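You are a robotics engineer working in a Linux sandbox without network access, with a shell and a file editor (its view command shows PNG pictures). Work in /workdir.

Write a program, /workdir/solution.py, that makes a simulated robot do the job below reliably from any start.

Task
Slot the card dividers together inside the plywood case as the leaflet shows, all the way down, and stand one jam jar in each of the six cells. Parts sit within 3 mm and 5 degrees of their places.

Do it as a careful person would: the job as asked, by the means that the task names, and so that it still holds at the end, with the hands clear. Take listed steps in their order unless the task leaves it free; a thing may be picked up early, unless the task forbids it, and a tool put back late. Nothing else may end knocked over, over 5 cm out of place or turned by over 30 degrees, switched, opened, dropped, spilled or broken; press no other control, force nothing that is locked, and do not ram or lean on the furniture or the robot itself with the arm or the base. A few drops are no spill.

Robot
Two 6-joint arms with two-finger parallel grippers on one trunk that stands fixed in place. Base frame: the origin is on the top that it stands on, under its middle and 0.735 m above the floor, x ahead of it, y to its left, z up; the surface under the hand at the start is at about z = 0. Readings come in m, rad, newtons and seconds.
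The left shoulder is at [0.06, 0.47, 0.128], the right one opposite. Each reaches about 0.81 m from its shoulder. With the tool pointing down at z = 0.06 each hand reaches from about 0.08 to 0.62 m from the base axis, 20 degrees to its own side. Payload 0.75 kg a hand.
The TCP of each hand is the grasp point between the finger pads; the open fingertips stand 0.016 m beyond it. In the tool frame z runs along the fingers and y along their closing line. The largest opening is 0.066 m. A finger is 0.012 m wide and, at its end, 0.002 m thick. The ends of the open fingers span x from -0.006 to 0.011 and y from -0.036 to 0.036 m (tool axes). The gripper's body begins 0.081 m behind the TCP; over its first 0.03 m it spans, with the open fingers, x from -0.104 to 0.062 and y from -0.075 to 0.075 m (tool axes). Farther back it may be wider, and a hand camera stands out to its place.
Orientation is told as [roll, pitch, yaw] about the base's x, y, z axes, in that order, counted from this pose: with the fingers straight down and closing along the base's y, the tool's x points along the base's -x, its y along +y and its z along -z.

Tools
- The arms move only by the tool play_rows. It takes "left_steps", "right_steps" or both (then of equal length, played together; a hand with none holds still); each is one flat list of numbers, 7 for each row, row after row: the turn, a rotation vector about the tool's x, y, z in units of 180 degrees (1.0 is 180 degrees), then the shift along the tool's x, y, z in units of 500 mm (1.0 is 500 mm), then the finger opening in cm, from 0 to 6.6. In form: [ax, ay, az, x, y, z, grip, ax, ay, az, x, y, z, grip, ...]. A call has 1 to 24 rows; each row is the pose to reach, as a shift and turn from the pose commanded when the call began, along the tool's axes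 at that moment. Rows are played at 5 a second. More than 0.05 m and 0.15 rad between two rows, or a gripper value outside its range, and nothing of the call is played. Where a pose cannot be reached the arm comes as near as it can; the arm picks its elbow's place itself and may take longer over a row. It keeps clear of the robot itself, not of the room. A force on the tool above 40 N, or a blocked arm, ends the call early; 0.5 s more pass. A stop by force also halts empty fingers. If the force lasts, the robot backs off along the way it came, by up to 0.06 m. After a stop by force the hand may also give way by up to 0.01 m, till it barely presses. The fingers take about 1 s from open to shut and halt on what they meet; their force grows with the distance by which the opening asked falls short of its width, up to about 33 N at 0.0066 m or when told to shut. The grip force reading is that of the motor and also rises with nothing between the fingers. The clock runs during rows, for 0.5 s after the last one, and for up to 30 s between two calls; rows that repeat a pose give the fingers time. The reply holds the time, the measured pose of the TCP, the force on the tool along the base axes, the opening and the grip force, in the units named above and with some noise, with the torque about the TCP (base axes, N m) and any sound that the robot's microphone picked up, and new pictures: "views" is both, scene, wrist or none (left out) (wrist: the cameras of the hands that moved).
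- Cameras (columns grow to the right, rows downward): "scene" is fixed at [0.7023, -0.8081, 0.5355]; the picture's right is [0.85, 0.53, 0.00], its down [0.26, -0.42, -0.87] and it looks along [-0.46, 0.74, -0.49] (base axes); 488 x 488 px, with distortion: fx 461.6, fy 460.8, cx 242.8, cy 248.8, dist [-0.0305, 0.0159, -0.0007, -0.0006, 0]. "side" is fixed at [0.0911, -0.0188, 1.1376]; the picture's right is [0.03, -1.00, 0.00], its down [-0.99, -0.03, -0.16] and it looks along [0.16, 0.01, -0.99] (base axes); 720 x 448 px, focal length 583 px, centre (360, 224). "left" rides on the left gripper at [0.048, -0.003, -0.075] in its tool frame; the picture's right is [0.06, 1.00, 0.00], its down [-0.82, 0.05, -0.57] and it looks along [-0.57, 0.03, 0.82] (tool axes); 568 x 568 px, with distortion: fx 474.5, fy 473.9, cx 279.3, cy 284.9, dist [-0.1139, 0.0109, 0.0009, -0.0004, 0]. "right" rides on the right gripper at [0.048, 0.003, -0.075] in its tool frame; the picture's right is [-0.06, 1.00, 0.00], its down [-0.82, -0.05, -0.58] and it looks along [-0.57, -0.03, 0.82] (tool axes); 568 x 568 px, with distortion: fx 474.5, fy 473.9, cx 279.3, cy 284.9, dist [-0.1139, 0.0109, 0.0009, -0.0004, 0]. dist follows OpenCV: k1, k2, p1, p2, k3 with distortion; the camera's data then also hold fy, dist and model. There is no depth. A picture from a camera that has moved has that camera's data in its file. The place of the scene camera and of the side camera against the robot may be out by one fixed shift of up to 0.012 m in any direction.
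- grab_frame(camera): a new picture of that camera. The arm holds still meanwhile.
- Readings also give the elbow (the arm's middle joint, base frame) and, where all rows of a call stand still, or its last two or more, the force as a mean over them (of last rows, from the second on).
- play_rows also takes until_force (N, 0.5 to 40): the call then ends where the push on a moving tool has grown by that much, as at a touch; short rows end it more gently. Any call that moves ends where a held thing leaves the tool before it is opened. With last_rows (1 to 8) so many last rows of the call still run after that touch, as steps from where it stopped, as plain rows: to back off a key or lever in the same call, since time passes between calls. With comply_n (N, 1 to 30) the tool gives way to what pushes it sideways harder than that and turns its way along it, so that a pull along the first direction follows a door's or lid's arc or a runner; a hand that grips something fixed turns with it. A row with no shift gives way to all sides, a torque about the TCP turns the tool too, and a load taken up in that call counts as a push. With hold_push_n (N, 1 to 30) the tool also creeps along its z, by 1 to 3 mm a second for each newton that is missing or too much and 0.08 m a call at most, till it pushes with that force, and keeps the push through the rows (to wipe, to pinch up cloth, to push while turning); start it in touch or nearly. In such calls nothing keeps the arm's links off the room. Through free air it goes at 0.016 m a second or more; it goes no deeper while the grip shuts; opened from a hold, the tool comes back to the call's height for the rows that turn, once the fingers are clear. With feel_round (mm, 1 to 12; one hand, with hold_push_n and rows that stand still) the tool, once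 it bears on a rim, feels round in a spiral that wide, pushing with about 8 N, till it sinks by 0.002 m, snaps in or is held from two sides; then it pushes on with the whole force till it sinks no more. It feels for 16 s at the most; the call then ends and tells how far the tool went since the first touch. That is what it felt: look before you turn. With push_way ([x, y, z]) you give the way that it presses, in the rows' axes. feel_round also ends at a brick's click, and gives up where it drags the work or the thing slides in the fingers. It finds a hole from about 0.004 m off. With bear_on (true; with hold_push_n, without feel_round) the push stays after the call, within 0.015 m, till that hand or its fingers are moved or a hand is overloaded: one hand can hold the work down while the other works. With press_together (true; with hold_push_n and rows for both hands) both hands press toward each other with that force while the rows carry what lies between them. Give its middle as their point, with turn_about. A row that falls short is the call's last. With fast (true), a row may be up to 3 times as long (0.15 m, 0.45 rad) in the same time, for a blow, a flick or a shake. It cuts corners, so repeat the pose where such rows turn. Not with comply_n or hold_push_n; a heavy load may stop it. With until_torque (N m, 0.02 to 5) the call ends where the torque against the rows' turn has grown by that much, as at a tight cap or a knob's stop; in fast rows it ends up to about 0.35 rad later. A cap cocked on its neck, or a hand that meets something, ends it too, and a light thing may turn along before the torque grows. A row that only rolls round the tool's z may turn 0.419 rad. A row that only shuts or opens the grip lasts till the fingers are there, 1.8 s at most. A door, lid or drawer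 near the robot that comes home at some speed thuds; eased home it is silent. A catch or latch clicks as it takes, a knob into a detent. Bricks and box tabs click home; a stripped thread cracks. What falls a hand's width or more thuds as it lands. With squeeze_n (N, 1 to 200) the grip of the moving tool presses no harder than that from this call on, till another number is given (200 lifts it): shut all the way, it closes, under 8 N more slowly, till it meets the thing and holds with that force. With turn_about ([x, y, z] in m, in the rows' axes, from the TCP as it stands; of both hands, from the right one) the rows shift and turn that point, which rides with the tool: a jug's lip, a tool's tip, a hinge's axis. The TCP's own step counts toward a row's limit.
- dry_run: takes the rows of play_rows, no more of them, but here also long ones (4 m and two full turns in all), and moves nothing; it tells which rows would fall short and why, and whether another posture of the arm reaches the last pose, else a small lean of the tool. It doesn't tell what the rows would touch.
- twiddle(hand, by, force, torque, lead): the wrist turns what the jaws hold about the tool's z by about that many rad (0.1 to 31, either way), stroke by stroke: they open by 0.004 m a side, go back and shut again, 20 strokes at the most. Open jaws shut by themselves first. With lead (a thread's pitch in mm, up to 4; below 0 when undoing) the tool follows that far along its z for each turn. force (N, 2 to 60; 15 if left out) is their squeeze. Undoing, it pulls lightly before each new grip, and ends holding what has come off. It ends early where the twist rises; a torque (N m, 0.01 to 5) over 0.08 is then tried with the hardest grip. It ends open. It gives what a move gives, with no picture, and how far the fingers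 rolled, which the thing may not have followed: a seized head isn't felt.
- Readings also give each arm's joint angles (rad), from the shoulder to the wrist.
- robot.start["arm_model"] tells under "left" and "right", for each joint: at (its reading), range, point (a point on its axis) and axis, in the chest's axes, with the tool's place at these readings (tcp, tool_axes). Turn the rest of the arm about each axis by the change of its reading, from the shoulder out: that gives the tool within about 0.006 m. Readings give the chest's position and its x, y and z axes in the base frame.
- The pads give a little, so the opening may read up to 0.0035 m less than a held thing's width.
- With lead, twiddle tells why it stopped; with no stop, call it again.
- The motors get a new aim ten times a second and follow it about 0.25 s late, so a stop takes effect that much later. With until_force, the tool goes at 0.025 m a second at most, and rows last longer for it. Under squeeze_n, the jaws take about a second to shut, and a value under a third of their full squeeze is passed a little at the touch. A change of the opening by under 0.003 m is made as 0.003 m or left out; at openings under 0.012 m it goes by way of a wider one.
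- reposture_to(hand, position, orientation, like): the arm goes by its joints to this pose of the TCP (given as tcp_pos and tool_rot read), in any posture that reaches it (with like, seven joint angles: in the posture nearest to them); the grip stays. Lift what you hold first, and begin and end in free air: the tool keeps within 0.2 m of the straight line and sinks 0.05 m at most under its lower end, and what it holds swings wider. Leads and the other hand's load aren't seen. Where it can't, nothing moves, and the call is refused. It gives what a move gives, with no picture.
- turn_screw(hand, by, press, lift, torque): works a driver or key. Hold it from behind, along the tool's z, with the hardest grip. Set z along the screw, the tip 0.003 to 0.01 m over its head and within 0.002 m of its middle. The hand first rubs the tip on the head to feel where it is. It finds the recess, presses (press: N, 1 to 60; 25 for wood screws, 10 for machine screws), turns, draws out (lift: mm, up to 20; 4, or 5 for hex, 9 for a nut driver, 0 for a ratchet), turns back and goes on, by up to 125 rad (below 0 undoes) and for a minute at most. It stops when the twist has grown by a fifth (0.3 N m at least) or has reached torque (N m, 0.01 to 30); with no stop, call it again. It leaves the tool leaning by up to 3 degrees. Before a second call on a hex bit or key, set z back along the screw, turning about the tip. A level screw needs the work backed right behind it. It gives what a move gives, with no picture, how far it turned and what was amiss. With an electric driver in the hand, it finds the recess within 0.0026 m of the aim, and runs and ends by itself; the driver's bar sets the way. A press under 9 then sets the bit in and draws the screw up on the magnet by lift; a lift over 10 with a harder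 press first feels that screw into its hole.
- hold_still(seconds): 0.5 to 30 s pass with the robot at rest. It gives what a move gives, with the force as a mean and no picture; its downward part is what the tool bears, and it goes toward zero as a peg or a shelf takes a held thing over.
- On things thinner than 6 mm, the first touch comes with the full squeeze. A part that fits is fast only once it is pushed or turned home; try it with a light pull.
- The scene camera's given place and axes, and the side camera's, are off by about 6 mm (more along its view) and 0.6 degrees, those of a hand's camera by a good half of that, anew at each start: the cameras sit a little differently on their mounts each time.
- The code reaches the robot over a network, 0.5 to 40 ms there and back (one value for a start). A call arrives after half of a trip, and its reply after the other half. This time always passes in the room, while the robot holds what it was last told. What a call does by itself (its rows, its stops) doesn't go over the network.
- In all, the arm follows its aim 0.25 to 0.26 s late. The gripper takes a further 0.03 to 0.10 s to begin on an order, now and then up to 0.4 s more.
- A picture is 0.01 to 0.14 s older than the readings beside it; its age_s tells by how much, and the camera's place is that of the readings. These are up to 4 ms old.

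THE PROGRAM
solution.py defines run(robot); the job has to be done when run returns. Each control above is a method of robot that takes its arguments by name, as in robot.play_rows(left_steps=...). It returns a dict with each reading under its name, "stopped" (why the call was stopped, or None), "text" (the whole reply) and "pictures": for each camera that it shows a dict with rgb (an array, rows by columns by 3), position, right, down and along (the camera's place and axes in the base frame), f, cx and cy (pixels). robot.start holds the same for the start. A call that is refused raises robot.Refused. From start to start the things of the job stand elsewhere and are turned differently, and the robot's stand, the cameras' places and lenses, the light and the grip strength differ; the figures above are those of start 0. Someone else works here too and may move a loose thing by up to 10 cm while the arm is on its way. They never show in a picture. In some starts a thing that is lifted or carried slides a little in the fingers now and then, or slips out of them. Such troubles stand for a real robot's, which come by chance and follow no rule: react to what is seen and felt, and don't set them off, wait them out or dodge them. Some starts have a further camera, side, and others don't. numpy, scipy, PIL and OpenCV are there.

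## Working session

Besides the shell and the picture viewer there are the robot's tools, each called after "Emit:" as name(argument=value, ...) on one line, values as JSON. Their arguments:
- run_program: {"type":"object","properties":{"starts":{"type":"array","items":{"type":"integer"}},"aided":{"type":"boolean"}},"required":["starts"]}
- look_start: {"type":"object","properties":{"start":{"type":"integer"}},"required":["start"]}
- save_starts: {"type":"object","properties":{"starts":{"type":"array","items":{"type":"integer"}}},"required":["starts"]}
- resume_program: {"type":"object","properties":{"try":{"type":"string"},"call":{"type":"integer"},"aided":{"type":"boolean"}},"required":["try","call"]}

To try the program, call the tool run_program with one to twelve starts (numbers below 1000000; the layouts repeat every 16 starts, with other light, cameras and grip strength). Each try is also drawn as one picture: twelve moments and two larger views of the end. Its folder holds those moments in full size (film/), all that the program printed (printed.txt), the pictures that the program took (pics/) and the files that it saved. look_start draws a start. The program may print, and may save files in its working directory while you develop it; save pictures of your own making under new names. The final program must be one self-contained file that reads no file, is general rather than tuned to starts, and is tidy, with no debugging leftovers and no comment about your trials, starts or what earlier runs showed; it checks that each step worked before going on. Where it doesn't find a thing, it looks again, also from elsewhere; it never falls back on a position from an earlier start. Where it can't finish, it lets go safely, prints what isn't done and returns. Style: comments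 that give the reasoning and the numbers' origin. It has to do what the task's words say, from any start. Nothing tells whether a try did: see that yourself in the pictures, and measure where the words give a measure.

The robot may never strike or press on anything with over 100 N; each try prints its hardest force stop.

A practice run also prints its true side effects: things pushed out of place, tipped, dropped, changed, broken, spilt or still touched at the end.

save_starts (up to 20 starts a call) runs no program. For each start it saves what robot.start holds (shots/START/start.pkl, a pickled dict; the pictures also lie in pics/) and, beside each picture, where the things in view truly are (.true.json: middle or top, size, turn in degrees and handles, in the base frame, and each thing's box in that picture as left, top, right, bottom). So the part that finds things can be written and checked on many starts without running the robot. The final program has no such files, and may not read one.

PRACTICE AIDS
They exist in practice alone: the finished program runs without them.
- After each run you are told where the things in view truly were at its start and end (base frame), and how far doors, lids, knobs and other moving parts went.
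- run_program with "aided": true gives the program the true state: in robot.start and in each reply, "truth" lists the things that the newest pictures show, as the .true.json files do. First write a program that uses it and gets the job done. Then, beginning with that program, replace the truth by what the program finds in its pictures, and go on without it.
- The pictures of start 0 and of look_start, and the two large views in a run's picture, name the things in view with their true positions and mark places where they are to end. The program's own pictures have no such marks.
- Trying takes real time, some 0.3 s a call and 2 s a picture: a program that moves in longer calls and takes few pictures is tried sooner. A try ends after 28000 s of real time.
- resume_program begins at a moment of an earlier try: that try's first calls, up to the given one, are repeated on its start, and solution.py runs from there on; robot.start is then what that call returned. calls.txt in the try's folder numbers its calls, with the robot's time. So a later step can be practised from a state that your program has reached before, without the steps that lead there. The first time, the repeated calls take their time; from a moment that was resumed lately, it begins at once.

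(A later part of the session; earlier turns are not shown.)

Emit:
run_program(starts=[32,33,34,36,37,38,39,41,42,44,45,47], aided=true)

```text
start 32: the program ran to its end; ended at 1438 s after 871 calls; force stops 0; side effects: none; picture: runs/008_start32/film.png
truly, at the start (base frame, m): plywood jar case middle [0.387, -0.048, 0.05], turned -105.0 degrees; long divider middle [0.235, 0.231, 0.041], turned -2.0 degrees; long divider middle [0.233, 0.195, 0.041], turned -2.0 degrees; long divider middle [0.232, 0.159, 0.041], turned -2.0 degrees; cross divider middle [0.265, 0.425, 0.041], turned -3.0 degrees; cross divider middle [0.263, 0.389, 0.041], turned -3.0 degrees; cross divider middle [0.261, 0.353, 0.041], turned -3.0 degrees; cross divider middle [0.26, 0.317, 0.041], turned -3.0 degrees; plum jam jar middle [0.097, -0.261, 0.044], turned 48.0 degrees; plum jam jar middle [0.222, -0.291, 0.044], turned -157.0 degrees; plum jam jar middle [0.178, -0.004, 0.044], turned 110.0 degrees; plum jam jar middle [0.353, -0.319, 0.044], turned -42.0 degrees; plum jam jar middle [0.546, -0.278, 0.044], turned 41.0 degrees; plum jam jar middle [0.432, -0.455, 0.044], turned 107.0 degrees; narrow divider stand middle [0.233, 0.195, 0.012], turned -92.0 degrees; wide divider stand middle [0.262, 0.371, 0.012], turned -93.0 degrees
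truly, at the end (base frame, m): plywood jar case middle [0.387, -0.048, 0.05], turned -105.0 degrees; long divider middle [0.388, -0.048, 0.042], turned -105.0 degrees; long divider middle [0.328, -0.032, 0.042], turned -105.0 degrees; long divider middle [0.448, -0.064, 0.042], turned 75.0 degrees; cross divider middle [0.38, -0.078, 0.042], turned 165.0 degrees; cross divider middle [0.396, -0.018, 0.042], turned -15.0 degrees; cross divider middle [0.411, 0.043, 0.042], turned -15.0 degrees; cross divider middle [0.364, -0.138, 0.042], turned 165.0 degrees; plum jam jar middle [0.372, 0.022, 0.053], turned 3.0 degrees; plum jam jar middle [0.402, -0.116, 0.053], turned -162.0 degrees; plum jam jar middle [0.435, 0.003, 0.053], turned 135.0 degrees; plum jam jar middle [0.342, -0.1, 0.053], turned -37.0 degrees; plum jam jar middle [0.417, -0.056, 0.053], turned 66.0 degrees; plum jam jar middle [0.358, -0.04, 0.053], turned 141.0 degrees; wide divider stand middle [0.262, 0.37, 0.012], turned -93.0 degrees; narrow divider stand middle [0.233, 0.196, 0.012], turned -92.0 degrees
long#3 [0.0 0.0] w0 [-0.5 -0.2 0.9 -0.5 0.1 0.8] @145 t245 r229
long#5 [0.0 -62.0] w0 [0.9 -0.3 0.8 0.9 -0.0 0.6] @221 t380 r384
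long#4 [0.0 62.0] w0 [0.2 0.1 -0.4 0.2 0.3 -0.3] @277 t474 r480
cross#6 [-31.0 0.0] w0 [1.3 0.3 1.4 1.3 0.3 1.4] @328 t568 r583
cross#7 [31.0 0.0] w0 [0.3 0.6 1.8 0.3 0.5 1.8] @383 t656 r680
cross#9 [-93.0 0.0] w0 [0.5 -0.5 -0.2 0.5 -0.3 0.6] @455 t790 r840
cross#8 [93.0 0.0] w0 [0.0 0.8 1.6 0.0 0.9 2.6] @506 t870 r944
jar#10 [62.0 -31.0] w0 [1.1 -1.4 0.0 1.1 -1.4 0.0] @566 t955 r1028
jar#13 [62.0 31.0] w0 [-2.4 1.3 0.0 -2.4 1.3 0.0] @627 t1056 r1127
jar#14 [0.0 -31.0] w0 [-0.3 -0.2 0.0 -0.3 -0.2 0.0] @690 t1152 r1221
jar#15 [0.0 31.0] w0 [0.6 -0.2 0.0 0.6 -0.2 0.0] @764 t1266 r1337
jar#12 [-62.0 -31.0] w0 [0.5 -0.5 0.0 0.5 -0.5 0.0] @815 t1344 r1414
jar#11 [-62.0 31.0] w0 [0.3 -0.0 0.0 0.3 -0.0 0.0] @869 t1429 r1497
END @871 t1438 r1503 pictures 121 cpu 101

start 33: the program ran to its end; ended at 1553 s after 907 calls; force stops 0; side effects: none; picture: runs/008_start33/film.png
truly, at the start (base frame, m): plywood jar case middle [0.383, -0.005, 0.05], turned -4.0 degrees; long divider middle [0.391, 0.212, 0.041], turned -3.0 degrees; long divider middle [0.389, 0.176, 0.041], turned -3.0 degrees; long divider middle [0.387, 0.14, 0.041], turned -3.0 degrees; cross divider middle [0.38, 0.405, 0.041], turned 2.0 degrees; cross divider middle [0.382, 0.369, 0.041], turned 2.0 degrees; cross divider middle [0.383, 0.333, 0.041], turned 2.0 degrees; cross divider middle [0.384, 0.297, 0.041], turned 2.0 degrees; plum jam jar middle [0.191, 0.009, 0.044], turned 128.0 degrees; plum jam jar middle [0.262, -0.266, 0.044], turned 32.0 degrees; plum jam jar middle [0.322, -0.463, 0.044], turned -147.0 degrees; plum jam jar middle [0.224, -0.406, 0.044], turned 86.0 degrees; plum jam jar middle [0.263, -0.161, 0.044], turned 32.0 degrees; plum jam jar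 middle [0.41, -0.225, 0.044], turned -159.0 degrees; narrow divider stand middle [0.389, 0.176, 0.012], turned -93.0 degrees; wide divider stand middle [0.382, 0.351, 0.012], turned -88.0 degrees
truly, at the end (base frame, m): plywood jar case middle [0.383, -0.005, 0.05], turned -4.0 degrees; long divider middle [0.384, -0.006, 0.042], turned -4.0 degrees; long divider middle [0.389, 0.056, 0.042], turned -4.0 degrees; long divider middle [0.379, -0.068, 0.042], turned 176.0 degrees; cross divider middle [0.415, -0.008, 0.042], turned -94.0 degrees; cross divider middle [0.353, -0.004, 0.042], turned -94.0 degrees; cross divider middle [0.291, 0.001, 0.042], turned -94.0 degrees; cross divider middle [0.477, -0.013, 0.042], turned 86.0 degrees; plum jam jar middle [0.449, 0.021, 0.053], turned 154.0 degrees; plum jam jar middle [0.32, -0.031, 0.053], turned 28.0 degrees; plum jam jar middle [0.387, 0.025, 0.053], turned -30.0 degrees; plum jam jar middle [0.381, -0.036, 0.053], turned 112.0 degrees; plum jam jar middle [0.443, -0.041, 0.053], turned 18.0 degrees; plum jam jar middle [0.324, 0.031, 0.053], turned -133.0 degrees; wide divider stand middle [0.382, 0.352, 0.012], turned -88.0 degrees; narrow divider stand middle [0.389, 0.178, 0.012], turned -93.0 degrees
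long#3 [0.0 0.0] w0 [0.1 0.3 0.5 0.1 0.4 0.3] @176 t313 r272
long#4 [0.0 -62.0] w0 [-0.3 -0.2 0.7 -0.3 -0.1 0.7] @228 t390 r352
long#5 [0.0 62.0] w0 [-0.5 -0.4 1.7 -0.5 -0.4 1.5] @301 t523 r495
cross#9 [-31.0 0.0] w0 [0.8 0.5 1.1 0.8 0.8 1.0] @356 t619 r595
cross#8 [31.0 0.0] w0 [0.7 0.1 1.2 0.7 0.6 1.0] @412 t712 r693
cross#6 [-93.0 0.0] w0 [-0.7 -0.2 1.0 -0.7 -0.2 0.5] @486 t859 r847
cross#7 [93.0 0.0] w0 [0.1 1.8 -0.8 0.1 1.7 -0.3] @533 t938 r944
jar#10 [-62.0 -31.0] w0 [1.2 0.1 -0.0 1.2 0.1 -0.0] @590 t1029 r1033
jar#13 [0.0 -31.0] w0 [-0.8 -1.3 -0.0 -0.8 -1.3 -0.0] @680 t1186 r1179
jar#11 [-62.0 31.0] w0 [0.2 -0.3 0.0 0.2 -0.3 0.0] @735 t1272 r1259
jar#12 [62.0 -31.0] w0 [0.1 0.8 0.0 0.1 0.8 0.0] @790 t1362 r1342
jar#15 [0.0 31.0] w0 [0.7 0.5 -0.0 0.7 0.5 -0.0] @851 t1459 r1438
jar#14 [62.0 31.0] w0 [0.9 0.8 0.0 0.9 0.8 0.0] @903 t1540 r1518
END @907 t1553 r1527 pictures 129 cpu 91

start 34: the program ran to its end; ended at 1359 s after 794 calls; force stops 0; side effects: none; picture: runs/008_start34/film.png
truly, at the start (base frame, m): plywood jar case middle [0.372, -0.056, 0.05], turned -169.0 degrees; long divider middle [0.274, 0.199, 0.041], turned -1.0 degrees; long divider middle [0.273, 0.163, 0.041], turned -1.0 degrees; long divider middle [0.272, 0.127, 0.041], turned -1.0 degrees; cross divider middle [0.386, 0.432, 0.041], turned -38.0 degrees; cross divider middle [0.363, 0.403, 0.041], turned -38.0 degrees; cross divider middle [0.341, 0.375, 0.041], turned -38.0 degrees; cross divider middle [0.319, 0.346, 0.041], turned -38.0 degrees; plum jam jar middle [0.251, -0.406, 0.044], turned 80.0 degrees; plum jam jar middle [0.171, -0.05, 0.044], turned 152.0 degrees; plum jam jar middle [0.288, -0.281, 0.044], turned 38.0 degrees; plum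 jam jar middle [0.437, -0.245, 0.044], turned -4.0 degrees; plum jam jar middle [0.057, -0.115, 0.044], turned -103.0 degrees; plum jam jar middle [0.394, -0.388, 0.044], turned -30.0 degrees; narrow divider stand middle [0.273, 0.163, 0.012], turned -91.0 degrees; wide divider stand middle [0.352, 0.389, 0.012], turned -128.0 degrees
truly, at the end (base frame, m): plywood jar case middle [0.373, -0.055, 0.05], turned -169.0 degrees; long divider middle [0.36, 0.007, 0.042], turned 11.0 degrees; long divider middle [0.384, -0.115, 0.042], turned 11.0 degrees; long divider middle [0.372, -0.054, 0.042], turned 11.0 degrees; cross divider middle [0.463, -0.036, 0.042], turned -79.0 degrees; cross divider middle [0.281, -0.072, 0.042], turned -79.0 degrees; cross divider middle [0.403, -0.048, 0.042], turned -79.0 degrees; cross divider middle [0.342, -0.061, 0.042], turned -79.0 degrees; plum jam jar middle [0.439, -0.073, 0.053], turned 111.0 degrees; plum jam jar middle [0.366, -0.024, 0.053], turned 136.0 degrees; plum jam jar middle [0.428, -0.012, 0.053], turned 50.0 degrees; plum jam jar middle [0.403, -0.192, 0.027], turned 13.0 degrees; plum jam jar middle [0.378, -0.087, 0.053], turned -130.0 degrees; plum jam jar middle [0.306, -0.036, 0.053], turned 21.0 degrees; leaflet middle [0.632, 0.027, 0.133], turned -89.0 degrees; narrow divider stand middle [0.273, 0.164, 0.012], turned -91.0 degrees
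long#3 [0.0 0.0] w0 [0.6 -0.1 1.1 0.6 -0.1 0.4] @176 t333 r306
long#4 [0.0 -62.0] w0 [0.0 -0.3 0.6 0.0 -0.3 -0.0] @251 t476 r462
long#5 [0.0 62.0] w0 [0.1 0.2 1.7 0.1 0.2 0.4] @297 t556 r540
cross#9 [-31.0 0.0] w0 [-0.2 -0.8 0.3 -0.2 -0.7 0.1] @351 t641 r628
cross#8 [31.0 0.0] w0 [0.0 0.2 1.0 0.0 0.1 0.3] @404 t728 r720
cross#7 [-93.0 0.0] w0 [0.5 0.1 0.8 0.5 0.1 0.3] @455 t818 r809
cross#6 [93.0 0.0] w0 [0.2 0.1 0.4 0.2 0.0 0.5] @508 t909 r927
jar#14 [62.0 31.0] w0 [0.3 -0.2 0.0 0.3 -0.2 0.0] @564 t1006 r1033
Trying again: the right arm stopped: stopped in row 11 (right hand): the held thing left the tool; the commanded pose is now the measured one.
jar#11 [62.0 -31.0] w0 [-0.3 -0.2 0.0 -0.3 -0.2 0.0] @631 t1108 r1121
jar#10 [0.0 31.0] w0 [-0.8 -1.0 0.0 -0.8 -1.0 0.0] @687 t1194 r1204
jar#13 [-62.0 31.0] w0 [0.2 -1.2 0.0 0.2 -1.2 0.0] @741 t1275 r1277
jar#15 [0.0 -31.0] w0 [0.2 -1.8 -0.0 0.2 -1.8 -0.0] @794 t1359 r1362
  File "solution.py", line 1206, in choose
    raise Trouble(f"no hand can bring a {parts[0].name} to its place")
                                         ~~~~~^^^
IndexError: list index out of range

END @794 t1359 r1362 pictures 113 cpu 82

start 36: the program ran to its end; ended at 1451 s after 863 calls; force stops 0; side effects: none; picture: runs/008_start36/film.png
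truly, at the start (base frame, m): plywood jar case middle [0.312, -0.07, 0.05], turned -94.0 degrees; long divider middle [0.297, 0.177, 0.041], turned -7.0 degrees; long divider middle [0.292, 0.141, 0.041], turned -7.0 degrees; long divider middle [0.287, 0.105, 0.041], turned -7.0 degrees; cross divider middle [0.171, 0.361, 0.041], turned 20.0 degrees; cross divider middle [0.183, 0.327, 0.041], turned 20.0 degrees; cross divider middle [0.195, 0.293, 0.041], turned 20.0 degrees; cross divider middle [0.207, 0.259, 0.041], turned 20.0 degrees; plum jam jar middle [0.097, -0.204, 0.044], turned 67.0 degrees; plum jam jar middle [0.353, -0.46, 0.044], turned -129.0 degrees; plum jam jar middle [0.389, -0.26, 0.044], turned -178.0 degrees; plum jam jar middle [0.438, -0.346, 0.044], turned 43.0 degrees; plum jam jar middle [0.227, -0.364, 0.044], turned -47.0 degrees; plum jam jar middle [0.003, -0.177, 0.044], turned 39.0 degrees; wide divider stand middle [0.189, 0.31, 0.012], turned -70.0 degrees; leaflet middle [0.618, -0.13, 0.133], turned -89.0 degrees
truly, at the end (base frame, m): plywood jar case middle [0.312, -0.07, 0.05], turned -94.0 degrees; long divider middle [0.311, -0.069, 0.042], turned -94.0 degrees; long divider middle [0.373, -0.073, 0.042], turned -94.0 degrees; long divider middle [0.249, -0.065, 0.042], turned -94.0 degrees; cross divider middle [0.313, -0.039, 0.042], turned 176.0 degrees; cross divider middle [0.317, 0.024, 0.042], turned -4.0 degrees; cross divider middle [0.305, -0.162, 0.042], turned 176.0 degrees; cross divider middle [0.31, -0.1, 0.042], turned 176.0 degrees; plum jam jar middle [0.338, -0.134, 0.053], turned 43.0 degrees; plum jam jar middle [0.342, -0.072, 0.053], turned -72.0 degrees; plum jam jar middle [0.278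, -0.13, 0.053], turned 98.0 degrees; plum jam jar middle [0.285, -0.006, 0.053], turned 69.0 degrees; plum jam jar middle [0.281, -0.067, 0.053], turned -40.0 degrees; plum jam jar middle [0.348, -0.007, 0.053], turned -5.0 degrees; wide divider stand middle [0.189, 0.31, 0.012], turned -71.0 degrees; narrow divider stand middle [0.292, 0.143, 0.012], turned -98.0 degrees
long#3 [0.0 0.0] w0 [-0.9 -0.5 0.5 -0.9 -0.4 0.3] @149 t262 r231
long#4 [0.0 -62.0] w0 [0.8 0.2 0.4 0.8 -0.3 -0.4] @200 t345 r320
long#5 [0.0 62.0] w0 [1.2 -2.4 -0.8 1.2 -1.7 -0.4] @248 t419 r396
cross#6 [-31.0 0.0] w0 [-0.5 0.4 0.5 -0.5 0.4 0.7] @326 t574 r566
cross#9 [31.0 0.0] w0 [0.6 0.0 1.0 0.6 0.0 0.9] @383 t673 r673
cross#7 [-93.0 0.0] w0 [-0.3 -0.3 1.6 -0.4 -0.5 3.5] @458 t820 r845
cross#8 [93.0 0.0] w0 [0.0 0.4 -0.7 0.0 0.4 -0.5] @507 t896 r943
jar#15 [62.0 -31.0] w0 [-0.9 2.7 0.0 -0.9 2.7 0.0] @573 t1002 r1043
jar#11 [62.0 31.0] w0 [0.6 -0.8 0.0 0.6 -0.8 0.0] @628 t1086 r1126
jar#13 [0.0 -31.0] w0 [-0.2 0.3 0.0 -0.2 0.3 0.0] @688 t1182 r1215
jar#12 [0.0 31.0] w0 [0.4 0.1 0.0 0.4 0.1 0.0] @745 t1274 r1302
jar#14 [-62.0 -31.0] w0 [0.5 -0.1 0.0 0.5 -0.1 0.0] @806 t1358 r1386
jar#10 [-62.0 31.0] w0 [0.5 1.8 -0.0 0.5 1.8 -0.0] @859 t1438 r1468
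END @863 t1450 r1476 pictures 115 cpu 104

start 37: the program ran to its end; ended at 204 s after 112 calls; force stops 0; side effects: none; picture: runs/008_start37/film.png
truly, at the start (base frame, m): plywood jar case middle [0.385, -0.016, 0.05], turned 176.0 degrees; long divider middle [0.424, 0.235, 0.041], turned -3.0 degrees; long divider middle [0.422, 0.2, 0.041], turned -3.0 degrees; long divider middle [0.42, 0.164, 0.041], turned -3.0 degrees; cross divider middle [0.46, 0.414, 0.041], turned 1.0 degrees; cross divider middle [0.461, 0.378, 0.041], turned 1.0 degrees; cross divider middle [0.462, 0.342, 0.041], turned 1.0 degrees; cross divider middle [0.462, 0.306, 0.041], turned 1.0 degrees; plum jam jar middle [0.2, -0.078, 0.044], turned -13.0 degrees; plum jam jar middle [0.353, -0.355, 0.044], turned -12.0 degrees; plum jam jar middle [0.086, -0.16, 0.044], turned 156.0 degrees; plum jam jar middle [0.476, -0.187, 0.044], turned -52.0 degrees; plum jam jar middle [0.523, -0.291, 0.044], turned -170.0 degrees; plum jam jar middle [0.406, -0.448, 0.044], turned -106.0 degrees; narrow divider stand middle [0.422, 0.2, 0.012], turned -93.0 degrees; wide divider stand middle [0.461, 0.36, 0.012], turned -89.0 degrees
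truly, at the end (base frame, m): plywood jar case middle [0.385, -0.016, 0.05], turned 176.0 degrees; long divider middle [0.424, 0.235, 0.041], turned -3.0 degrees; long divider middle [0.422, 0.2, 0.041], turned -3.0 degrees; long divider middle [0.42, 0.164, 0.041], turned -3.0 degrees; cross divider middle [0.46, 0.414, 0.041], turned 1.0 degrees; cross divider middle [0.461, 0.378, 0.041], turned 1.0 degrees; cross divider middle [0.462, 0.342, 0.041], turned 1.0 degrees; cross divider middle [0.462, 0.306, 0.041], turned 1.0 degrees; plum jam jar middle [0.2, -0.078, 0.044], turned -13.0 degrees; plum jam jar middle [0.353, -0.355, 0.044], turned -12.0 degrees; plum jam jar middle [0.086, -0.16, 0.044], turned 156.0 degrees; plum jam jar middle [0.476, -0.187, 0.044], turned -52.0 degrees; plum jam jar middle [0.523, -0.291, 0.044], turned -170.0 degrees; plum jam jar middle [0.406, -0.448, 0.044], turned -106.0 degrees; narrow divider stand middle [0.422, 0.2, 0.012], turned -93.0 degrees; leaflet middle [0.664, 0.032, 0.133], turned -93.0 degrees
~~~~~^^^^^
  File "solution.py", line 1320, in calibrate
    raise Trouble(f"the {arm.side} hand's camera can't make out the case")
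<run_path>.Trouble: the right hand's camera can't make out the case

END @112 t204 r172 pictures 30 cpu 19

start 38: the program ran to its end; ended at 1443 s after 848 calls; force stops 0; side effects: none; picture: runs/008_start38/film.png
truly, at the start (base frame, m): plywood jar case middle [0.308, 0.028, 0.05], turned -85.0 degrees; long divider middle [0.312, 0.274, 0.041], turned -2.0 degrees; long divider middle [0.311, 0.238, 0.041], turned -2.0 degrees; long divider middle [0.31, 0.202, 0.041], turned -2.0 degrees; cross divider middle [0.315, 0.466, 0.041], turned 30.0 degrees; cross divider middle [0.332, 0.435, 0.041], turned 30.0 degrees; cross divider middle [0.35, 0.404, 0.041], turned 30.0 degrees; cross divider middle [0.368, 0.373, 0.041], turned 30.0 degrees; plum jam jar middle [0.15, -0.173, 0.044], turned 138.0 degrees; plum jam jar middle [0.491, -0.375, 0.044], turned -73.0 degrees; plum jam jar middle [0.146, -0.075, 0.044], turned -98.0 degrees; plum jam jar middle [0.25, -0.204, 0.044], turned 122.0 degrees; plum jam jar middle [0.545, -0.201, 0.044], turned 35.0 degrees; plum jam jar middle [0.379, -0.162, 0.044], turned -93.0 degrees; narrow divider stand middle [0.311, 0.238, 0.012], turned -92.0 degrees; leaflet middle [0.608, 0.098, 0.133], turned -78.0 degrees
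truly, at the end (base frame, m): plywood jar case middle [0.308, 0.028, 0.05], turned -85.0 degrees; long divider middle [0.308, 0.028, 0.042], turned -85.0 degrees; long divider middle [0.37, 0.033, 0.042], turned -85.0 degrees; long divider middle [0.246, 0.022, 0.042], turned -85.0 degrees; cross divider middle [0.31, -0.003, 0.042], turned 5.0 degrees; cross divider middle [0.305, 0.059, 0.042], turned 5.0 degrees; cross divider middle [0.3, 0.12, 0.042], turned 5.0 degrees; cross divider middle [0.315, -0.065, 0.042], turned 4.0 degrees; plum jam jar middle [0.284, -0.036, 0.053], turned 122.0 degrees; plum jam jar middle [0.339, 0.03, 0.053], turned -18.0 degrees; plum jam jar middle [0.333, 0.092, 0.053], turned -74.0 degrees; plum jam jar middle [0.344, -0.031, 0.053], turned 144.0 degrees; plum jam jar middle [0.27, 0.09, 0.053], turned 58.0 degrees; plum jam jar middle [0.274, 0.022, 0.053], turned -75.0 degrees; wide divider stand middle [0.341, 0.42, 0.012], turned -60.0 degrees; narrow divider stand middle [0.31, 0.24, 0.012], turned -92.0 degrees
long#3 [0.0 0.0] w0 [0.6 -0.7 -0.4 0.6 -0.4 -0.6] @146 t254 r227
long#4 [0.0 -62.0] w0 [-0.3 -0.1 0.6 -0.3 -0.0 0.6] @199 t344 r317
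long#5 [0.0 62.0] w0 [0.5 -2.3 0.1 0.5 -2.2 -0.5] @246 t419 r391
cross#9 [-31.0 0.0] w0 [-0.6 0.2 0.1 -0.6 0.1 0.9] @302 t512 r485
cross#8 [31.0 0.0] w0 [0.2 -0.7 1.5 0.2 -0.7 1.5] @351 t590 r565
cross#6 [-93.0 0.0] w0 [-0.5 -0.3 2.0 -0.5 -0.5 1.7] @430 t753 r743
cross#7 [93.0 0.0] w0 [0.1 0.0 0.5 0.1 -0.0 1.1] @475 t827 r816
jar#10 [62.0 -31.0] w0 [-0.6 -0.6 -0.0 -0.6 -0.6 -0.0] @535 t921 r923
jar#15 [62.0 31.0] w0 [-1.1 2.9 -0.0 -1.1 2.9 -0.0] @600 t1028 r1030
jar#12 [0.0 -31.0] w0 [0.1 -0.6 0.0 0.1 -0.6 0.0] @660 t1130 r1124
jar#11 [0.0 31.0] w0 [-2.8 -2.7 -0.0 -2.8 -2.7 -0.0] @724 t1236 r1249
Trying again: the jar wasn't seen where it had been.
jar#13 [-62.0 -31.0] w0 [-0.0 -0.1 0.0 -0.0 -0.1 0.0] @787 t1337 r1349
jar#14 [-62.0 31.0] w0 [1.7 0.6 0.0 1.7 0.6 0.0] @846 t1433 r1446
END @848 t1442 r1452 pictures 112 cpu 81

start 39: the program ran to its end; ended at 1549 s after 953 calls; force stops 0; side effects: none; picture: runs/008_start39/film.png
truly, at the start (base frame, m): plywood jar case middle [0.327, 0.109, 0.05], turned -95.0 degrees; long divider middle [0.292, 0.371, 0.041], turned 11.0 degrees; long divider middle [0.299, 0.336, 0.041], turned 11.0 degrees; long divider middle [0.306, 0.3, 0.041], turned 11.0 degrees; cross divider middle [0.338, 0.561, 0.041], turned 28.0 degrees; cross divider middle [0.355, 0.529, 0.041], turned 28.0 degrees; cross divider middle [0.372, 0.497, 0.041], turned 28.0 degrees; cross divider middle [0.39, 0.466, 0.041], turned 28.0 degrees; plum jam jar middle [0.04, 0.097, 0.044], turned -55.0 degrees; plum jam jar middle [0.082, -0.226, 0.044], turned 44.0 degrees; plum jam jar middle [0.257, -0.08, 0.044], turned -43.0 degrees; plum jam jar middle [0.353, -0.102, 0.044], turned 78.0 degrees; plum jam jar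 middle [0.316, -0.218, 0.044], turned -32.0 degrees; plum jam jar middle [0.314, -0.327, 0.044], turned 154.0 degrees; leaflet middle [0.565, 0.013, 0.133], turned -88.0 degrees; narrow divider stand middle [0.299, 0.336, 0.012], turned -79.0 degrees
truly, at the end (base frame, m): plywood jar case middle [0.327, 0.109, 0.05], turned -95.0 degrees; long divider middle [0.327, 0.11, 0.042], turned -95.0 degrees; long divider middle [0.388, 0.104, 0.042], turned -95.0 degrees; long divider middle [0.265, 0.115, 0.042], turned -95.0 degrees; cross divider middle [0.324, 0.079, 0.042], turned -5.0 degrees; cross divider middle [0.329, 0.14, 0.042], turned -5.0 degrees; cross divider middle [0.319, 0.017, 0.042], turned -5.0 degrees; cross divider middle [0.334, 0.203, 0.042], turned -5.0 degrees; plum jam jar middle [0.364, 0.168, 0.053], turned -150.0 degrees; plum jam jar middle [0.291, 0.049, 0.053], turned 9.0 degrees; plum jam jar middle [0.302, 0.173, 0.053], turned -29.0 degrees; plum jam jar middle [0.357, 0.107, 0.053], turned 172.0 degrees; plum jam jar middle [0.352, 0.045, 0.053], turned -18.0 degrees; plum jam jar middle [0.295, 0.112, 0.053], turned -10.0 degrees; wide divider stand middle [0.364, 0.513, 0.012], turned -62.0 degrees; narrow divider stand middle [0.299, 0.335, 0.012], turned -79.0 degrees
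long#5 [0.0 0.0] w0 [0.6 -0.2 0.6 0.6 -0.1 0.5] @136 t231 r209
long#4 [0.0 -62.0] w0 [-0.6 -0.2 0.3 -0.6 -0.2 0.2] @187 t312 r295
long#3 [0.0 62.0] w0 [0.1 0.5 0.3 0.1 0.6 0.1] @240 t393 r380
cross#9 [-31.0 0.0] w0 [-0.7 -0.1 0.3 -0.7 -0.1 0.2] @300 t493 r478
cross#8 [31.0 0.0] w0 [-0.4 -0.1 0.5 -0.4 -0.0 0.1] @357 t584 r569
cross#7 [-93.0 0.0] w0 [0.4 0.1 0.2 0.4 0.1 -0.1] @409 t676 r666
cross#6 [93.0 0.0] w0 [-0.4 1.1 1.3 -0.4 0.9 0.7] @458 t749 r742
jar#15 [62.0 -31.0] w0 [0.3 0.9 -0.0 0.3 0.9 -0.0] @517 t844 r828
jar#10 [62.0 31.0] w0 [0.1 -1.3 -0.0 0.1 -1.3 -0.0] @583 t945 r946
Trying again: the held jar and the case weren't both made out.
Trying again: the held jar and the case weren't both made out.
Trying again: the held jar and the case weren't both made out.
Trying again: the held jar and the case weren't both made out.
Trying again: the held jar and the case weren't both made out.
Trying again: the held jar and the case weren't both made out.
Trying again: the held jar and the case weren't both made out.
jar#11 [0.0 -31.0] w0 [0.3 0.8 0.0 0.3 0.8 0.0] @783 t1259 r1314
jar#13 [0.0 31.0] w0 [0.9 0.1 -0.0 0.9 0.1 -0.0] @839 t1359 r1416
jar#12 [-62.0 -31.0] w0 [-0.2 0.4 0.0 -0.2 0.4 0.0] @898 t1462 r1525
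jar#14 [-62.0 31.0] w0 [1.4 -0.5 -0.0 1.4 -0.5 -0.0] @949 t1539 r1605
END @953 t1549 r1612 pictures 157 cpu 105

start 41: the program ran to its end; ended at 1352 s after 807 calls; force stops 0; side effects: none; picture: runs/008_start41/film.png
truly, at the start (base frame, m): plywood jar case middle [0.258, -0.036, 0.05], turned 10.0 degrees; long divider middle [0.319, 0.222, 0.041], turned -26.0 degrees; long divider middle [0.304, 0.19, 0.041], turned -26.0 degrees; long divider middle [0.288, 0.157, 0.041], turned -26.0 degrees; cross divider middle [0.374, 0.44, 0.041], turned 24.0 degrees; cross divider middle [0.388, 0.407, 0.041], turned 24.0 degrees; cross divider middle [0.402, 0.374, 0.041], turned 24.0 degrees; cross divider middle [0.417, 0.341, 0.041], turned 24.0 degrees; plum jam jar middle [0.251, -0.221, 0.044], turned -71.0 degrees; plum jam jar middle [0.428, -0.41, 0.044], turned 80.0 degrees; plum jam jar middle [0.367, -0.268, 0.044], turned 27.0 degrees; plum jam jar middle [0.177, -0.339, 0.044], turned -152.0 degrees; plum jam jar middle [0.472, -0.08, 0.044], turned 177.0 degrees; plum jam jar middle [0.316, -0.374, 0.044], turned 134.0 degrees; narrow divider stand middle [0.304, 0.19, 0.012], turned -116.0 degrees; wide divider stand middle [0.395, 0.391, 0.012], turned -66.0 degrees
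truly, at the end (base frame, m): plywood jar case middle [0.258, -0.036, 0.05], turned 10.0 degrees; long divider middle [0.258, -0.036, 0.042], turned 10.0 degrees; long divider middle [0.247, 0.025, 0.042], turned 10.0 degrees; long divider middle [0.27, -0.097, 0.042], turned -170.0 degrees; cross divider middle [0.228, -0.041, 0.042], turned -80.0 degrees; cross divider middle [0.289, -0.031, 0.042], turned -80.0 degrees; cross divider middle [0.167, -0.052, 0.042], turned -80.0 degrees; cross divider middle [0.35, -0.019, 0.042], turned -80.0 degrees; plum jam jar middle [0.326, -0.057, 0.053], turned -60.0 degrees; plum jam jar middle [0.252, -0.006, 0.053], turned 130.0 degrees; plum jam jar middle [0.264, -0.066, 0.053], turned 57.0 degrees; plum jam jar middle [0.192, -0.016, 0.053], turned -152.0 degrees; plum jam jar middle [0.202, -0.078, 0.053], turned -164.0 degrees; plum jam jar middle [0.314, 0.005, 0.053], turned 175.0 degrees; wide divider stand middle [0.395, 0.391, 0.012], turned -66.0 degrees; narrow divider stand middle [0.304, 0.19, 0.012], turned -116.0 degrees
long#3 [0.0 0.0] w0 [0.6 -0.7 -0.1 0.6 -0.5 -0.6] @149 t284 r244
long#5 [0.0 -62.0] w0 [0.8 0.1 1.0 0.8 0.2 0.1] @225 t431 r411
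long#4 [0.0 62.0] w0 [0.6 -0.2 -0.1 0.6 0.4 0.4] @269 t497 r474
cross#9 [-31.0 0.0] w0 [-0.3 0.3 -0.5 -0.3 0.3 0.0] @321 t582 r557
cross#8 [31.0 0.0] w0 [-0.2 -0.2 -0.1 -0.2 -0.2 -0.0] @371 t662 r639
cross#7 [-93.0 0.0] w0 [-0.2 -0.1 -0.1 -0.2 -0.2 0.9] @422 t753 r728
cross#6 [93.0 0.0] w0 [-0.6 -0.2 0.2 -0.6 -0.1 1.0] @473 t846 r816
jar#12 [62.0 31.0] w0 [-0.0 -0.3 0.0 -0.1 -0.3 0.0] @536 t940 r919
jar#11 [0.0 31.0] w0 [-6.1 4.7 -0.0 -6.1 4.7 -0.0] @592 t1024 r1010
jar#13 [62.0 -31.0] w0 [1.2 -1.3 0.0 1.2 -1.3 0.0] @643 t1102 r1081
jar#14 [-62.0 31.0] w0 [-0.2 -0.3 0.0 -0.2 -0.3 0.0] @695 t1181 r1157
jar#10 [0.0 -31.0] w0 [0.5 0.2 0.0 0.5 0.2 0.0] @747 t1257 r1230
jar#15 [-62.0 -31.0] w0 [-1.1 -0.9 -0.0 -1.1 -0.9 -0.0] @804 t1339 r1308
END @807 t1352 r1315 pictures 107 cpu 73

start 42: the program ran to its end; ended at 991 s after 528 calls; force stops 0; side effects: jc cross is still touched; picture: runs/008_start42/film.png
truly, at the start (base frame, m): plywood jar case middle [0.291, -0.092, 0.05], turned -88.0 degrees; long divider middle [0.282, 0.175, 0.041], turned 26.0 degrees; long divider middle [0.298, 0.143, 0.041], turned 26.0 degrees; long divider middle [0.314, 0.11, 0.041], turned 26.0 degrees; cross divider middle [0.313, 0.39, 0.041], turned -9.0 degrees; cross divider middle [0.307, 0.355, 0.041], turned -9.0 degrees; cross divider middle [0.301, 0.319, 0.041], turned -9.0 degrees; cross divider middle [0.296, 0.284, 0.041], turned -9.0 degrees; plum jam jar middle [0.079, -0.25, 0.044], turned 80.0 degrees; plum jam jar middle [0.147, 0.013, 0.044], turned -92.0 degrees; plum jam jar middle [0.35, -0.452, 0.044], turned 36.0 degrees; plum jam jar middle [0.362, -0.295, 0.044], turned -96.0 degrees; plum jam jar middle [0.447, -0.196,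 0.044], turned -176.0 degrees; plum jam jar middle [0.179, -0.318, 0.044], turned 148.0 degrees; narrow divider stand middle [0.298, 0.143, 0.012], turned -64.0 degrees; wide divider stand middle [0.304, 0.337, 0.012], turned -99.0 degrees
truly, at the end (base frame, m): plywood jar case middle [0.296, -0.085, 0.05], turned -87.0 degrees; long divider middle [0.233, -0.087, 0.042], turned -87.0 degrees; long divider middle [0.357, -0.083, 0.084], turned -88.0 degrees; long divider middle [0.296, -0.086, 0.042], turned -87.0 degrees; cross divider middle [0.313, 0.39, 0.041], turned -9.0 degrees; cross divider middle [0.307, 0.355, 0.041], turned -9.0 degrees; cross divider middle [0.301, 0.319, 0.041], turned -9.0 degrees; cross divider middle [0.296, -0.114, 0.15], turned -176.0 degrees; plum jam jar middle [0.079, -0.25, 0.044], turned 80.0 degrees; plum jam jar middle [0.147, 0.013, 0.044], turned -92.0 degrees; plum jam jar middle [0.35, -0.452, 0.044], turned 36.0 degrees; plum jam jar middle [0.362, -0.295, 0.044], turned -96.0 degrees; plum jam jar middle [0.447, -0.196, 0.044], turned -176.0 degrees; plum jam jar middle [0.179, -0.318, 0.044], turned 148.0 degrees; narrow divider stand middle [0.297, 0.146, 0.012], turned -64.0 degrees; leaflet middle [0.597, -0.004, 0.133], turned -89.0 degrees
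long#3 [0.0 0.0] w0 [0.1 -0.4 1.3 0.1 -0.3 1.0] @145 t252 r227
long#4 [0.0 -62.0] w2 [-0.6 1.4 28.0 -0.6 -1.4 26.6] @199 t348 r337
long#5 [0.0 62.0] w0 [-0.6 0.1 -0.2 -0.6 -0.2 0.4] @244 t420 r410
Trying again: the cross divider stuck 81 mm above its seat.
Trying again: the cross divider stuck 82 mm above its seat.
Trying again: the cross divider stuck 82 mm above its seat.
Trying again: the cross divider stuck 82 mm above its seat.
Trying again: the cross divider stuck 82 mm above its seat.
Trying again: the cross divider stuck 82 mm above its seat.
Trying again: the cross divider stuck 82 mm above its seat.
Trying again: the cross divider stuck 90 mm above its seat.
Trying again: the cross divider stuck 89 mm above its seat.
Trying again: the cross divider stuck 89 mm above its seat.
Trying again: the cross divider stuck 91 mm above its seat.
 self.fill(seat, parts)
    ~~~~~~~~~^^^^^^^^^^^^^
  File "solution.py", line 1523, in fill
    raise Trouble(f"a {parts[0].name} would not go in")
<run_path>.Trouble: a cross divider would not go in

END @528 t991 r1205 pictures 78 cpu 68

start 44: the program ran to its end; ended at 941 s after 546 calls; force stops 0; side effects: jc jar is still touched; picture: runs/008_start44/film.png
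truly, at the start (base frame, m): plywood jar case middle [0.366, 0.074, 0.05], turned -85.0 degrees; long divider middle [0.311, 0.353, 0.041], turned -2.0 degrees; long divider middle [0.31, 0.317, 0.041], turned -2.0 degrees; long divider middle [0.309, 0.281, 0.041], turned -2.0 degrees; cross divider middle [0.302, 0.546, 0.041], turned 17.0 degrees; cross divider middle [0.313, 0.511, 0.041], turned 17.0 degrees; cross divider middle [0.323, 0.477, 0.041], turned 17.0 degrees; cross divider middle [0.334, 0.442, 0.041], turned 17.0 degrees; plum jam jar middle [0.197, 0.042, 0.044], turned -43.0 degrees; plum jam jar middle [0.402, -0.307, 0.044], turned 18.0 degrees; plum jam jar middle [0.291, -0.252, 0.044], turned -22.0 degrees; plum jam jar middle [0.45, -0.109, 0.044], turned 18.0 degrees; plum jam jar middle [0.251, -0.139, 0.044], turned -15.0 degrees; plum jam jar middle [0.55, -0.244, 0.044], turned -159.0 degrees; narrow divider stand middle [0.31, 0.317, 0.012], turned -92.0 degrees; leaflet middle [0.618, 0.149, 0.133], turned -89.0 degrees
truly, at the end (base frame, m): plywood jar case middle [0.366, 0.074, 0.05], turned -85.0 degrees; long divider middle [0.366, 0.074, 0.042], turned -85.0 degrees; long divider middle [0.428, 0.08, 0.042], turned -85.0 degrees; long divider middle [0.304, 0.069, 0.042], turned -85.0 degrees; cross divider middle [0.369, 0.043, 0.042], turned 5.0 degrees; cross divider middle [0.364, 0.105, 0.042], turned 5.0 degrees; cross divider middle [0.374, -0.018, 0.042], turned 5.0 degrees; cross divider middle [0.358, 0.167, 0.042], turned 5.0 degrees; plum jam jar middle [0.196, 0.044, 0.168], turned -44.0 degrees; plum jam jar middle [0.402, -0.307, 0.044], turned 18.0 degrees; plum jam jar middle [0.291, -0.252, 0.044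], turned -22.0 degrees; plum jam jar middle [0.45, -0.109, 0.044], turned 18.0 degrees; plum jam jar middle [0.251, -0.139, 0.044], turned -15.0 degrees; plum jam jar middle [0.55, -0.244, 0.044], turned -159.0 degrees; narrow divider stand middle [0.31, 0.317, 0.012], turned -91.0 degrees; leaflet middle [0.618, 0.149, 0.133], turned -89.0 degrees
Trying again: the long divider stuck 4 mm above its seat.
Trying again: the long divider stuck 5 mm above its seat.
long#5 [0.0 0.0] w8 [0.1 -0.1 1.3 0.1 0.0 0.4] @223 t389 r394
long#4 [0.0 -62.0] w0 [0.5 -0.3 0.3 0.5 -0.1 0.2] @274 t468 r476
long#3 [0.0 62.0] w0 [0.0 0.4 0.4 0.0 0.9 0.9] @326 t555 r559
cross#9 [-31.0 0.0] w0 [-0.5 0.2 1.5 -0.5 -0.1 1.8] @385 t649 r660
cross#8 [31.0 0.0] w0 [1.5 0.1 2.6 1.5 -0.1 1.4] @438 t735 r748
cross#7 [-93.0 0.0] w0 [-0.0 0.2 0.2 -0.0 0.4 -0.1] @487 t823 r837
cross#6 [93.0 0.0] w0 [-0.1 0.4 0.2 -0.1 0.5 0.3] @529 t890 r916
Trying again: there is no spot to pass a jar on.
Trying again: there is no spot to pass a jar on.
Trying again: there is no spot to pass a jar on.
Trying again: there is no spot to pass a jar on.
Trying again: there is no spot to pass a jar on.
Trying again: there is no spot to pass a jar on.
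Trying again: there is no spot to pass a jar on.
Trying again: there is no spot to pass a jar on.
Trying again: there is no spot to pass a jar on.
Trying again: there is no spot to pass a jar on.
Trying again: there is no spot to pass a jar on.
Trying again: there is no spot to pass a jar on.
n work
    self.fill(seat, parts)
    ~~~~~~~~~^^^^^^^^^^^^^
  File "solution.py", line 1523, in fill
    raise Trouble(f"a {parts[0].name} would not go in")
<run_path>.Trouble: a jar would not go in

END @546 t941 r1255 pictures 72 cpu 311

start 45: the program ran to its end; ended at 1439 s after 866 calls; force stops 0; side effects: none; picture: runs/008_start45/film.png
truly, at the start (base frame, m): plywood jar case middle [0.346, -0.013, 0.05], turned -90.0 degrees; long divider middle [0.322, 0.235, 0.041], turned 3.0 degrees; long divider middle [0.323, 0.199, 0.041], turned 3.0 degrees; long divider middle [0.325, 0.163, 0.041], turned 3.0 degrees; cross divider middle [0.277, 0.416, 0.041], turned -22.0 degrees; cross divider middle [0.264, 0.382, 0.041], turned -22.0 degrees; cross divider middle [0.25, 0.349, 0.041], turned -22.0 degrees; cross divider middle [0.237, 0.315, 0.041], turned -22.0 degrees; plum jam jar middle [0.159, -0.297, 0.044], turned 10.0 degrees; plum jam jar middle [0.269, -0.246, 0.044], turned -166.0 degrees; plum jam jar middle [0.405, -0.2, 0.044], turned -99.0 degrees; plum jam jar middle [0.378, -0.42, 0.044], turned 134.0 degrees; plum jam jar middle [0.499, -0.095, 0.044], turned -81.0 degrees; plum jam jar middle [0.523, -0.297, 0.044], turned -163.0 degrees; narrow divider stand middle [0.323, 0.199, 0.012], turned -87.0 degrees; wide divider stand middle [0.257, 0.366, 0.012], turned -112.0 degrees
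truly, at the end (base frame, m): plywood jar case middle [0.346, -0.013, 0.05], turned -90.0 degrees; long divider middle [0.346, -0.013, 0.042], turned -90.0 degrees; long divider middle [0.408, -0.014, 0.042], turned -90.0 degrees; long divider middle [0.284, -0.013, 0.042], turned -90.0 degrees; cross divider middle [0.346, 0.079, 0.042], turned -1.0 degrees; cross divider middle [0.346, 0.017, 0.042], turned -1.0 degrees; cross divider middle [0.345, -0.106, 0.042], turned -1.0 degrees; cross divider middle [0.346, -0.044, 0.042], turned -1.0 degrees; plum jam jar middle [0.378, -0.075, 0.053], turned 19.0 degrees; plum jam jar middle [0.316, -0.013, 0.053], turned -155.0 degrees; plum jam jar middle [0.379, -0.014, 0.053], turned -99.0 degrees; plum jam jar middle [0.317, 0.048, 0.053], turned 175.0 degrees; plum jam jar middle [0.315, -0.075, 0.053], turned -60.0 degrees; plum jam jar middle [0.377, 0.048, 0.053], turned -62.0 degrees; wide divider stand middle [0.257, 0.365, 0.012], turned -112.0 degrees; narrow divider stand middle [0.323, 0.199, 0.012], turned -87.0 degrees
long#5 [0.0 0.0] w0 [0.1 -0.0 0.4 0.1 -0.0 0.6] @141 t248 r231
long#4 [0.0 -62.0] w0 [-0.6 -0.3 1.2 -0.6 -0.5 1.0] @195 t332 r317
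long#3 [0.0 62.0] w0 [-0.4 2.0 -0.5 -0.4 2.4 -0.4] @249 t414 r404
cross#9 [-31.0 0.0] w0 [0.9 0.2 -0.3 0.9 0.2 0.6] @307 t515 r510
cross#7 [31.0 0.0] w0 [0.2 -0.1 0.7 0.2 -0.1 1.2] @357 t595 r587
cross#8 [-93.0 0.0] w0 [0.1 0.1 -1.6 0.1 -0.1 0.4] @429 t741 r751
cross#6 [93.0 0.0] w0 [-0.2 0.3 0.3 -0.2 0.1 -0.7] @478 t819 r825
jar#15 [62.0 -31.0] w0 [0.3 0.5 0.0 0.3 0.5 0.0] @567 t975 r998
jar#11 [62.0 31.0] w0 [0.5 -2.0 0.0 0.5 -2.0 0.0] @631 t1074 r1095
Trying again: the jar wasn't seen where it had been.
jar#10 [0.0 -31.0] w0 [1.7 -0.2 0.0 1.7 -0.2 0.0] @696 t1180 r1193
jar#12 [0.0 31.0] w0 [1.8 0.3 -0.0 1.8 0.3 -0.0] @751 t1265 r1269
jar#13 [-62.0 -31.0] w0 [1.1 0.6 0.0 1.1 0.6 0.0] @806 t1348 r1345
jar#14 [-62.0 31.0] w0 [-0.0 0.1 0.0 -0.0 0.1 0.0] @863 t1429 r1425
END @866 t1439 r1431 pictures 118 cpu 92

start 47: the program ran to its end; ended at 1434 s after 884 calls; force stops 0; side effects: none; picture: runs/008_start47/film.png
truly, at the start (base frame, m): plywood jar case middle [0.428, -0.073, 0.05], turned 92.0 degrees; long divider middle [0.394, 0.209, 0.041], turned -29.0 degrees; long divider middle [0.377, 0.178, 0.041], turned -29.0 degrees; long divider middle [0.359, 0.146, 0.041], turned -29.0 degrees; cross divider middle [0.312, 0.426, 0.041], turned -1.0 degrees; cross divider middle [0.312, 0.39, 0.041], turned -1.0 degrees; cross divider middle [0.311, 0.354, 0.041], turned -1.0 degrees; cross divider middle [0.311, 0.318, 0.041], turned -1.0 degrees; plum jam jar middle [0.42, -0.406, 0.044], turned 135.0 degrees; plum jam jar middle [0.204, -0.016, 0.044], turned 142.0 degrees; plum jam jar middle [0.263, -0.1, 0.044], turned 13.0 degrees; plum jam jar middle [0.481, -0.307, 0.044], turned 139.0 degrees; plum jam jar middle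 [0.266, -0.251, 0.044], turned -37.0 degrees; plum jam jar middle [0.176, -0.215, 0.044], turned -22.0 degrees; narrow divider stand middle [0.377, 0.178, 0.012], turned -119.0 degrees; wide divider stand middle [0.311, 0.372, 0.012], turned -91.0 degrees
truly, at the end (base frame, m): plywood jar case middle [0.428, -0.073, 0.05], turned 92.0 degrees; long divider middle [0.428, -0.073, 0.042], turned -88.0 degrees; long divider middle [0.366, -0.075, 0.042], turned -88.0 degrees; long divider middle [0.489, -0.07, 0.042], turned 92.0 degrees; cross divider middle [0.423, 0.021, 0.042], turned 2.0 degrees; cross divider middle [0.431, -0.166, 0.042], turned 2.0 degrees; cross divider middle [0.426, -0.042, 0.042], turned 2.0 degrees; cross divider middle [0.429, -0.103, 0.042], turned 2.0 degrees; plum jam jar middle [0.456, -0.01, 0.053], turned 167.0 degrees; plum jam jar middle [0.463, -0.134, 0.053], turned 114.0 degrees; plum jam jar middle [0.459, -0.072, 0.053], turned -6.0 degrees; plum jam jar middle [0.395, -0.012, 0.053], turned 162.0 degrees; plum jam jar middle [0.397, -0.074, 0.053], turned -35.0 degrees; plum jam jar middle [0.4, -0.135, 0.053], turned -40.0 degrees; wide divider stand middle [0.311, 0.372, 0.012], turned -91.0 degrees; narrow divider stand middle [0.377, 0.178, 0.012], turned -119.0 degrees
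long#3 [0.0 0.0] w0 [0.2 0.4 0.8 0.2 0.5 0.6] @136 t226 r207
long#5 [0.0 -62.0] w0 [0.4 -0.6 1.1 0.4 -0.5 0.9] @211 t356 r347
long#4 [0.0 62.0] w0 [-0.4 -0.1 1.0 -0.4 -0.0 0.8] @264 t448 r442
cross#6 [-31.0 0.0] w0 [-0.3 -0.4 0.1 -0.3 -0.4 -0.3] @337 t575 r578
cross#7 [31.0 0.0] w0 [-0.3 -0.3 -0.2 -0.3 -0.3 -0.2] @413 t702 r715
cross#8 [-93.0 0.0] w0 [-0.4 -0.1 1.4 -0.4 -0.3 0.3] @485 t829 r858
cross#9 [93.0 0.0] w0 [-0.4 0.6 -0.2 -0.4 0.9 0.5] @532 t905 r949
jar#12 [62.0 -31.0] w0 [-0.6 -0.3 0.0 -0.6 -0.3 0.0] @591 t996 r1044
jar#13 [62.0 31.0] w0 [0.6 0.3 0.0 0.6 0.3 0.0] @647 t1078 r1120
jar#11 [0.0 -31.0] w0 [-0.3 -0.6 -0.0 -0.3 -0.6 -0.0] @700 t1156 r1200
jar#10 [-62.0 -31.0] w0 [0.9 0.2 0.0 0.9 0.2 0.0] @754 t1236 r1271
jar#15 [0.0 31.0] w0 [0.5 -0.8 0.0 0.5 -0.8 0.0] @817 t1332 r1365
jar#14 [-62.0 31.0] w0 [0.3 0.9 0.0 0.3 0.9 0.0] @881 t1424 r1457
END @884 t1434 r1463 pictures 119 cpu 100
```

```bash
cd /workdir; ls runs/008_start34 | grep -v "^v[0-9]"; tail -3 runs/008_start34/calls.txt; grep -n "left the tool" -B12 -A6 runs/008_start34/log.txt | cut -c1-220; grep -h "truth-belief" runs/008_*/log.txt | wc -l
```

```text
calls.pkl
calls.txt
end.pkl
film
film.png
log.txt
pics
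printed.txt
solution.py
start.pkl
792 1357.5 s play_rows
793 1359.2 s hold_still
794 1359.2 s grab_frame
364-    c555 [0.6 1.9 9.4] [0.5 1.4 9.4] behind 2.4 F [0.4, 1.5, 1.6]
365-    c556 [-0.3 0.7 5.9] [-0.3 0.6 5.9] behind -0.0 F [0.6, -0.8, -1.5]
366-    c557 [-0.4 0.6 4.3] [-0.3 0.5 4.3] behind 1.8 F [4.3, 4.7, 0.0]
367-    c558 [-0.9 0.3 -0.7] [-0.8 0.2 -0.7] behind 0.3 F [-2.7, -4.2, 2.6]
368-    c559 [-1.2 -0.2 -0.7] [-1.0 -0.2 -0.7] behind 0.0 F [-7.4, -9.5, -4.4]
369-  v83 r track case#0: True n 245 q 0.75 s 0 [-0.5 -0.1 -0.5 -0.4 0.2 0.1]
370-  v83 r hunt jar#14: True n 63 q 0.92 s 0 [0.3 -0.3 0.1 -0.0 -0.0 0.0] (1) [418.9 -12.4 8.0]
371-jar#14 [62.0 31.0] w0 [0.3 -0.2 0.0 0.3 -0.2 0.0] @564 t1006 r1033
372-  v84 r track jar#12: True n 74 q 0.92 s 1 [0.2 2.0 -1.1 0.1 0.2 -0.1]
373-  v85 r track jar#12: True n 83 q 0.95 s 1 [0.1 -0.0 -0.8 0.1 0.2 -0.0]
374-CLOSE right jar#12 +1/+0.14/72 @571 t1016 r1041
375-  took [0.7 0.0 -0.1 0.0 2.7 0.0] 0.0501
376:  ![578 play_rows] heard: thud | stopped in row 11 (right hand): the held thing left the tool; the commanded pose is now the measured one
377:Trying again: the right arm stopped: stopped in row 11 (right hand): the held thing left the tool; the commanded pose is now the measured one.
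378-  v86 r track jar#11: True n 76 q 0.94 s 0 [-0.7 -0.6 -0.5 -0.0 0.1 -0.0]
379-  v87 r track jar#11: True n 87 q 0.94 s 1 [0.1 0.4 -0.4 -0.3 0.1 -0.0]
380-CLOSE right jar#11 +1/+0.14/72 @587 t1044 r1060
381-  took [-0.5 0.0 -0.5 -0.0 -3.0 -0.0] 0.0503
382-INSERT right jar#11 [62.0 -31.0] rise [0.0] @594 t1057 r1070
383-  v88 truth-belief in tool [-6.0 -6.7 -1.0] {'size': [0.054, 0.053, 0.088], 'yaw': 111.0, 'tilt': 1, 'foot_top_z': [0.106, 0.196]}
574
```

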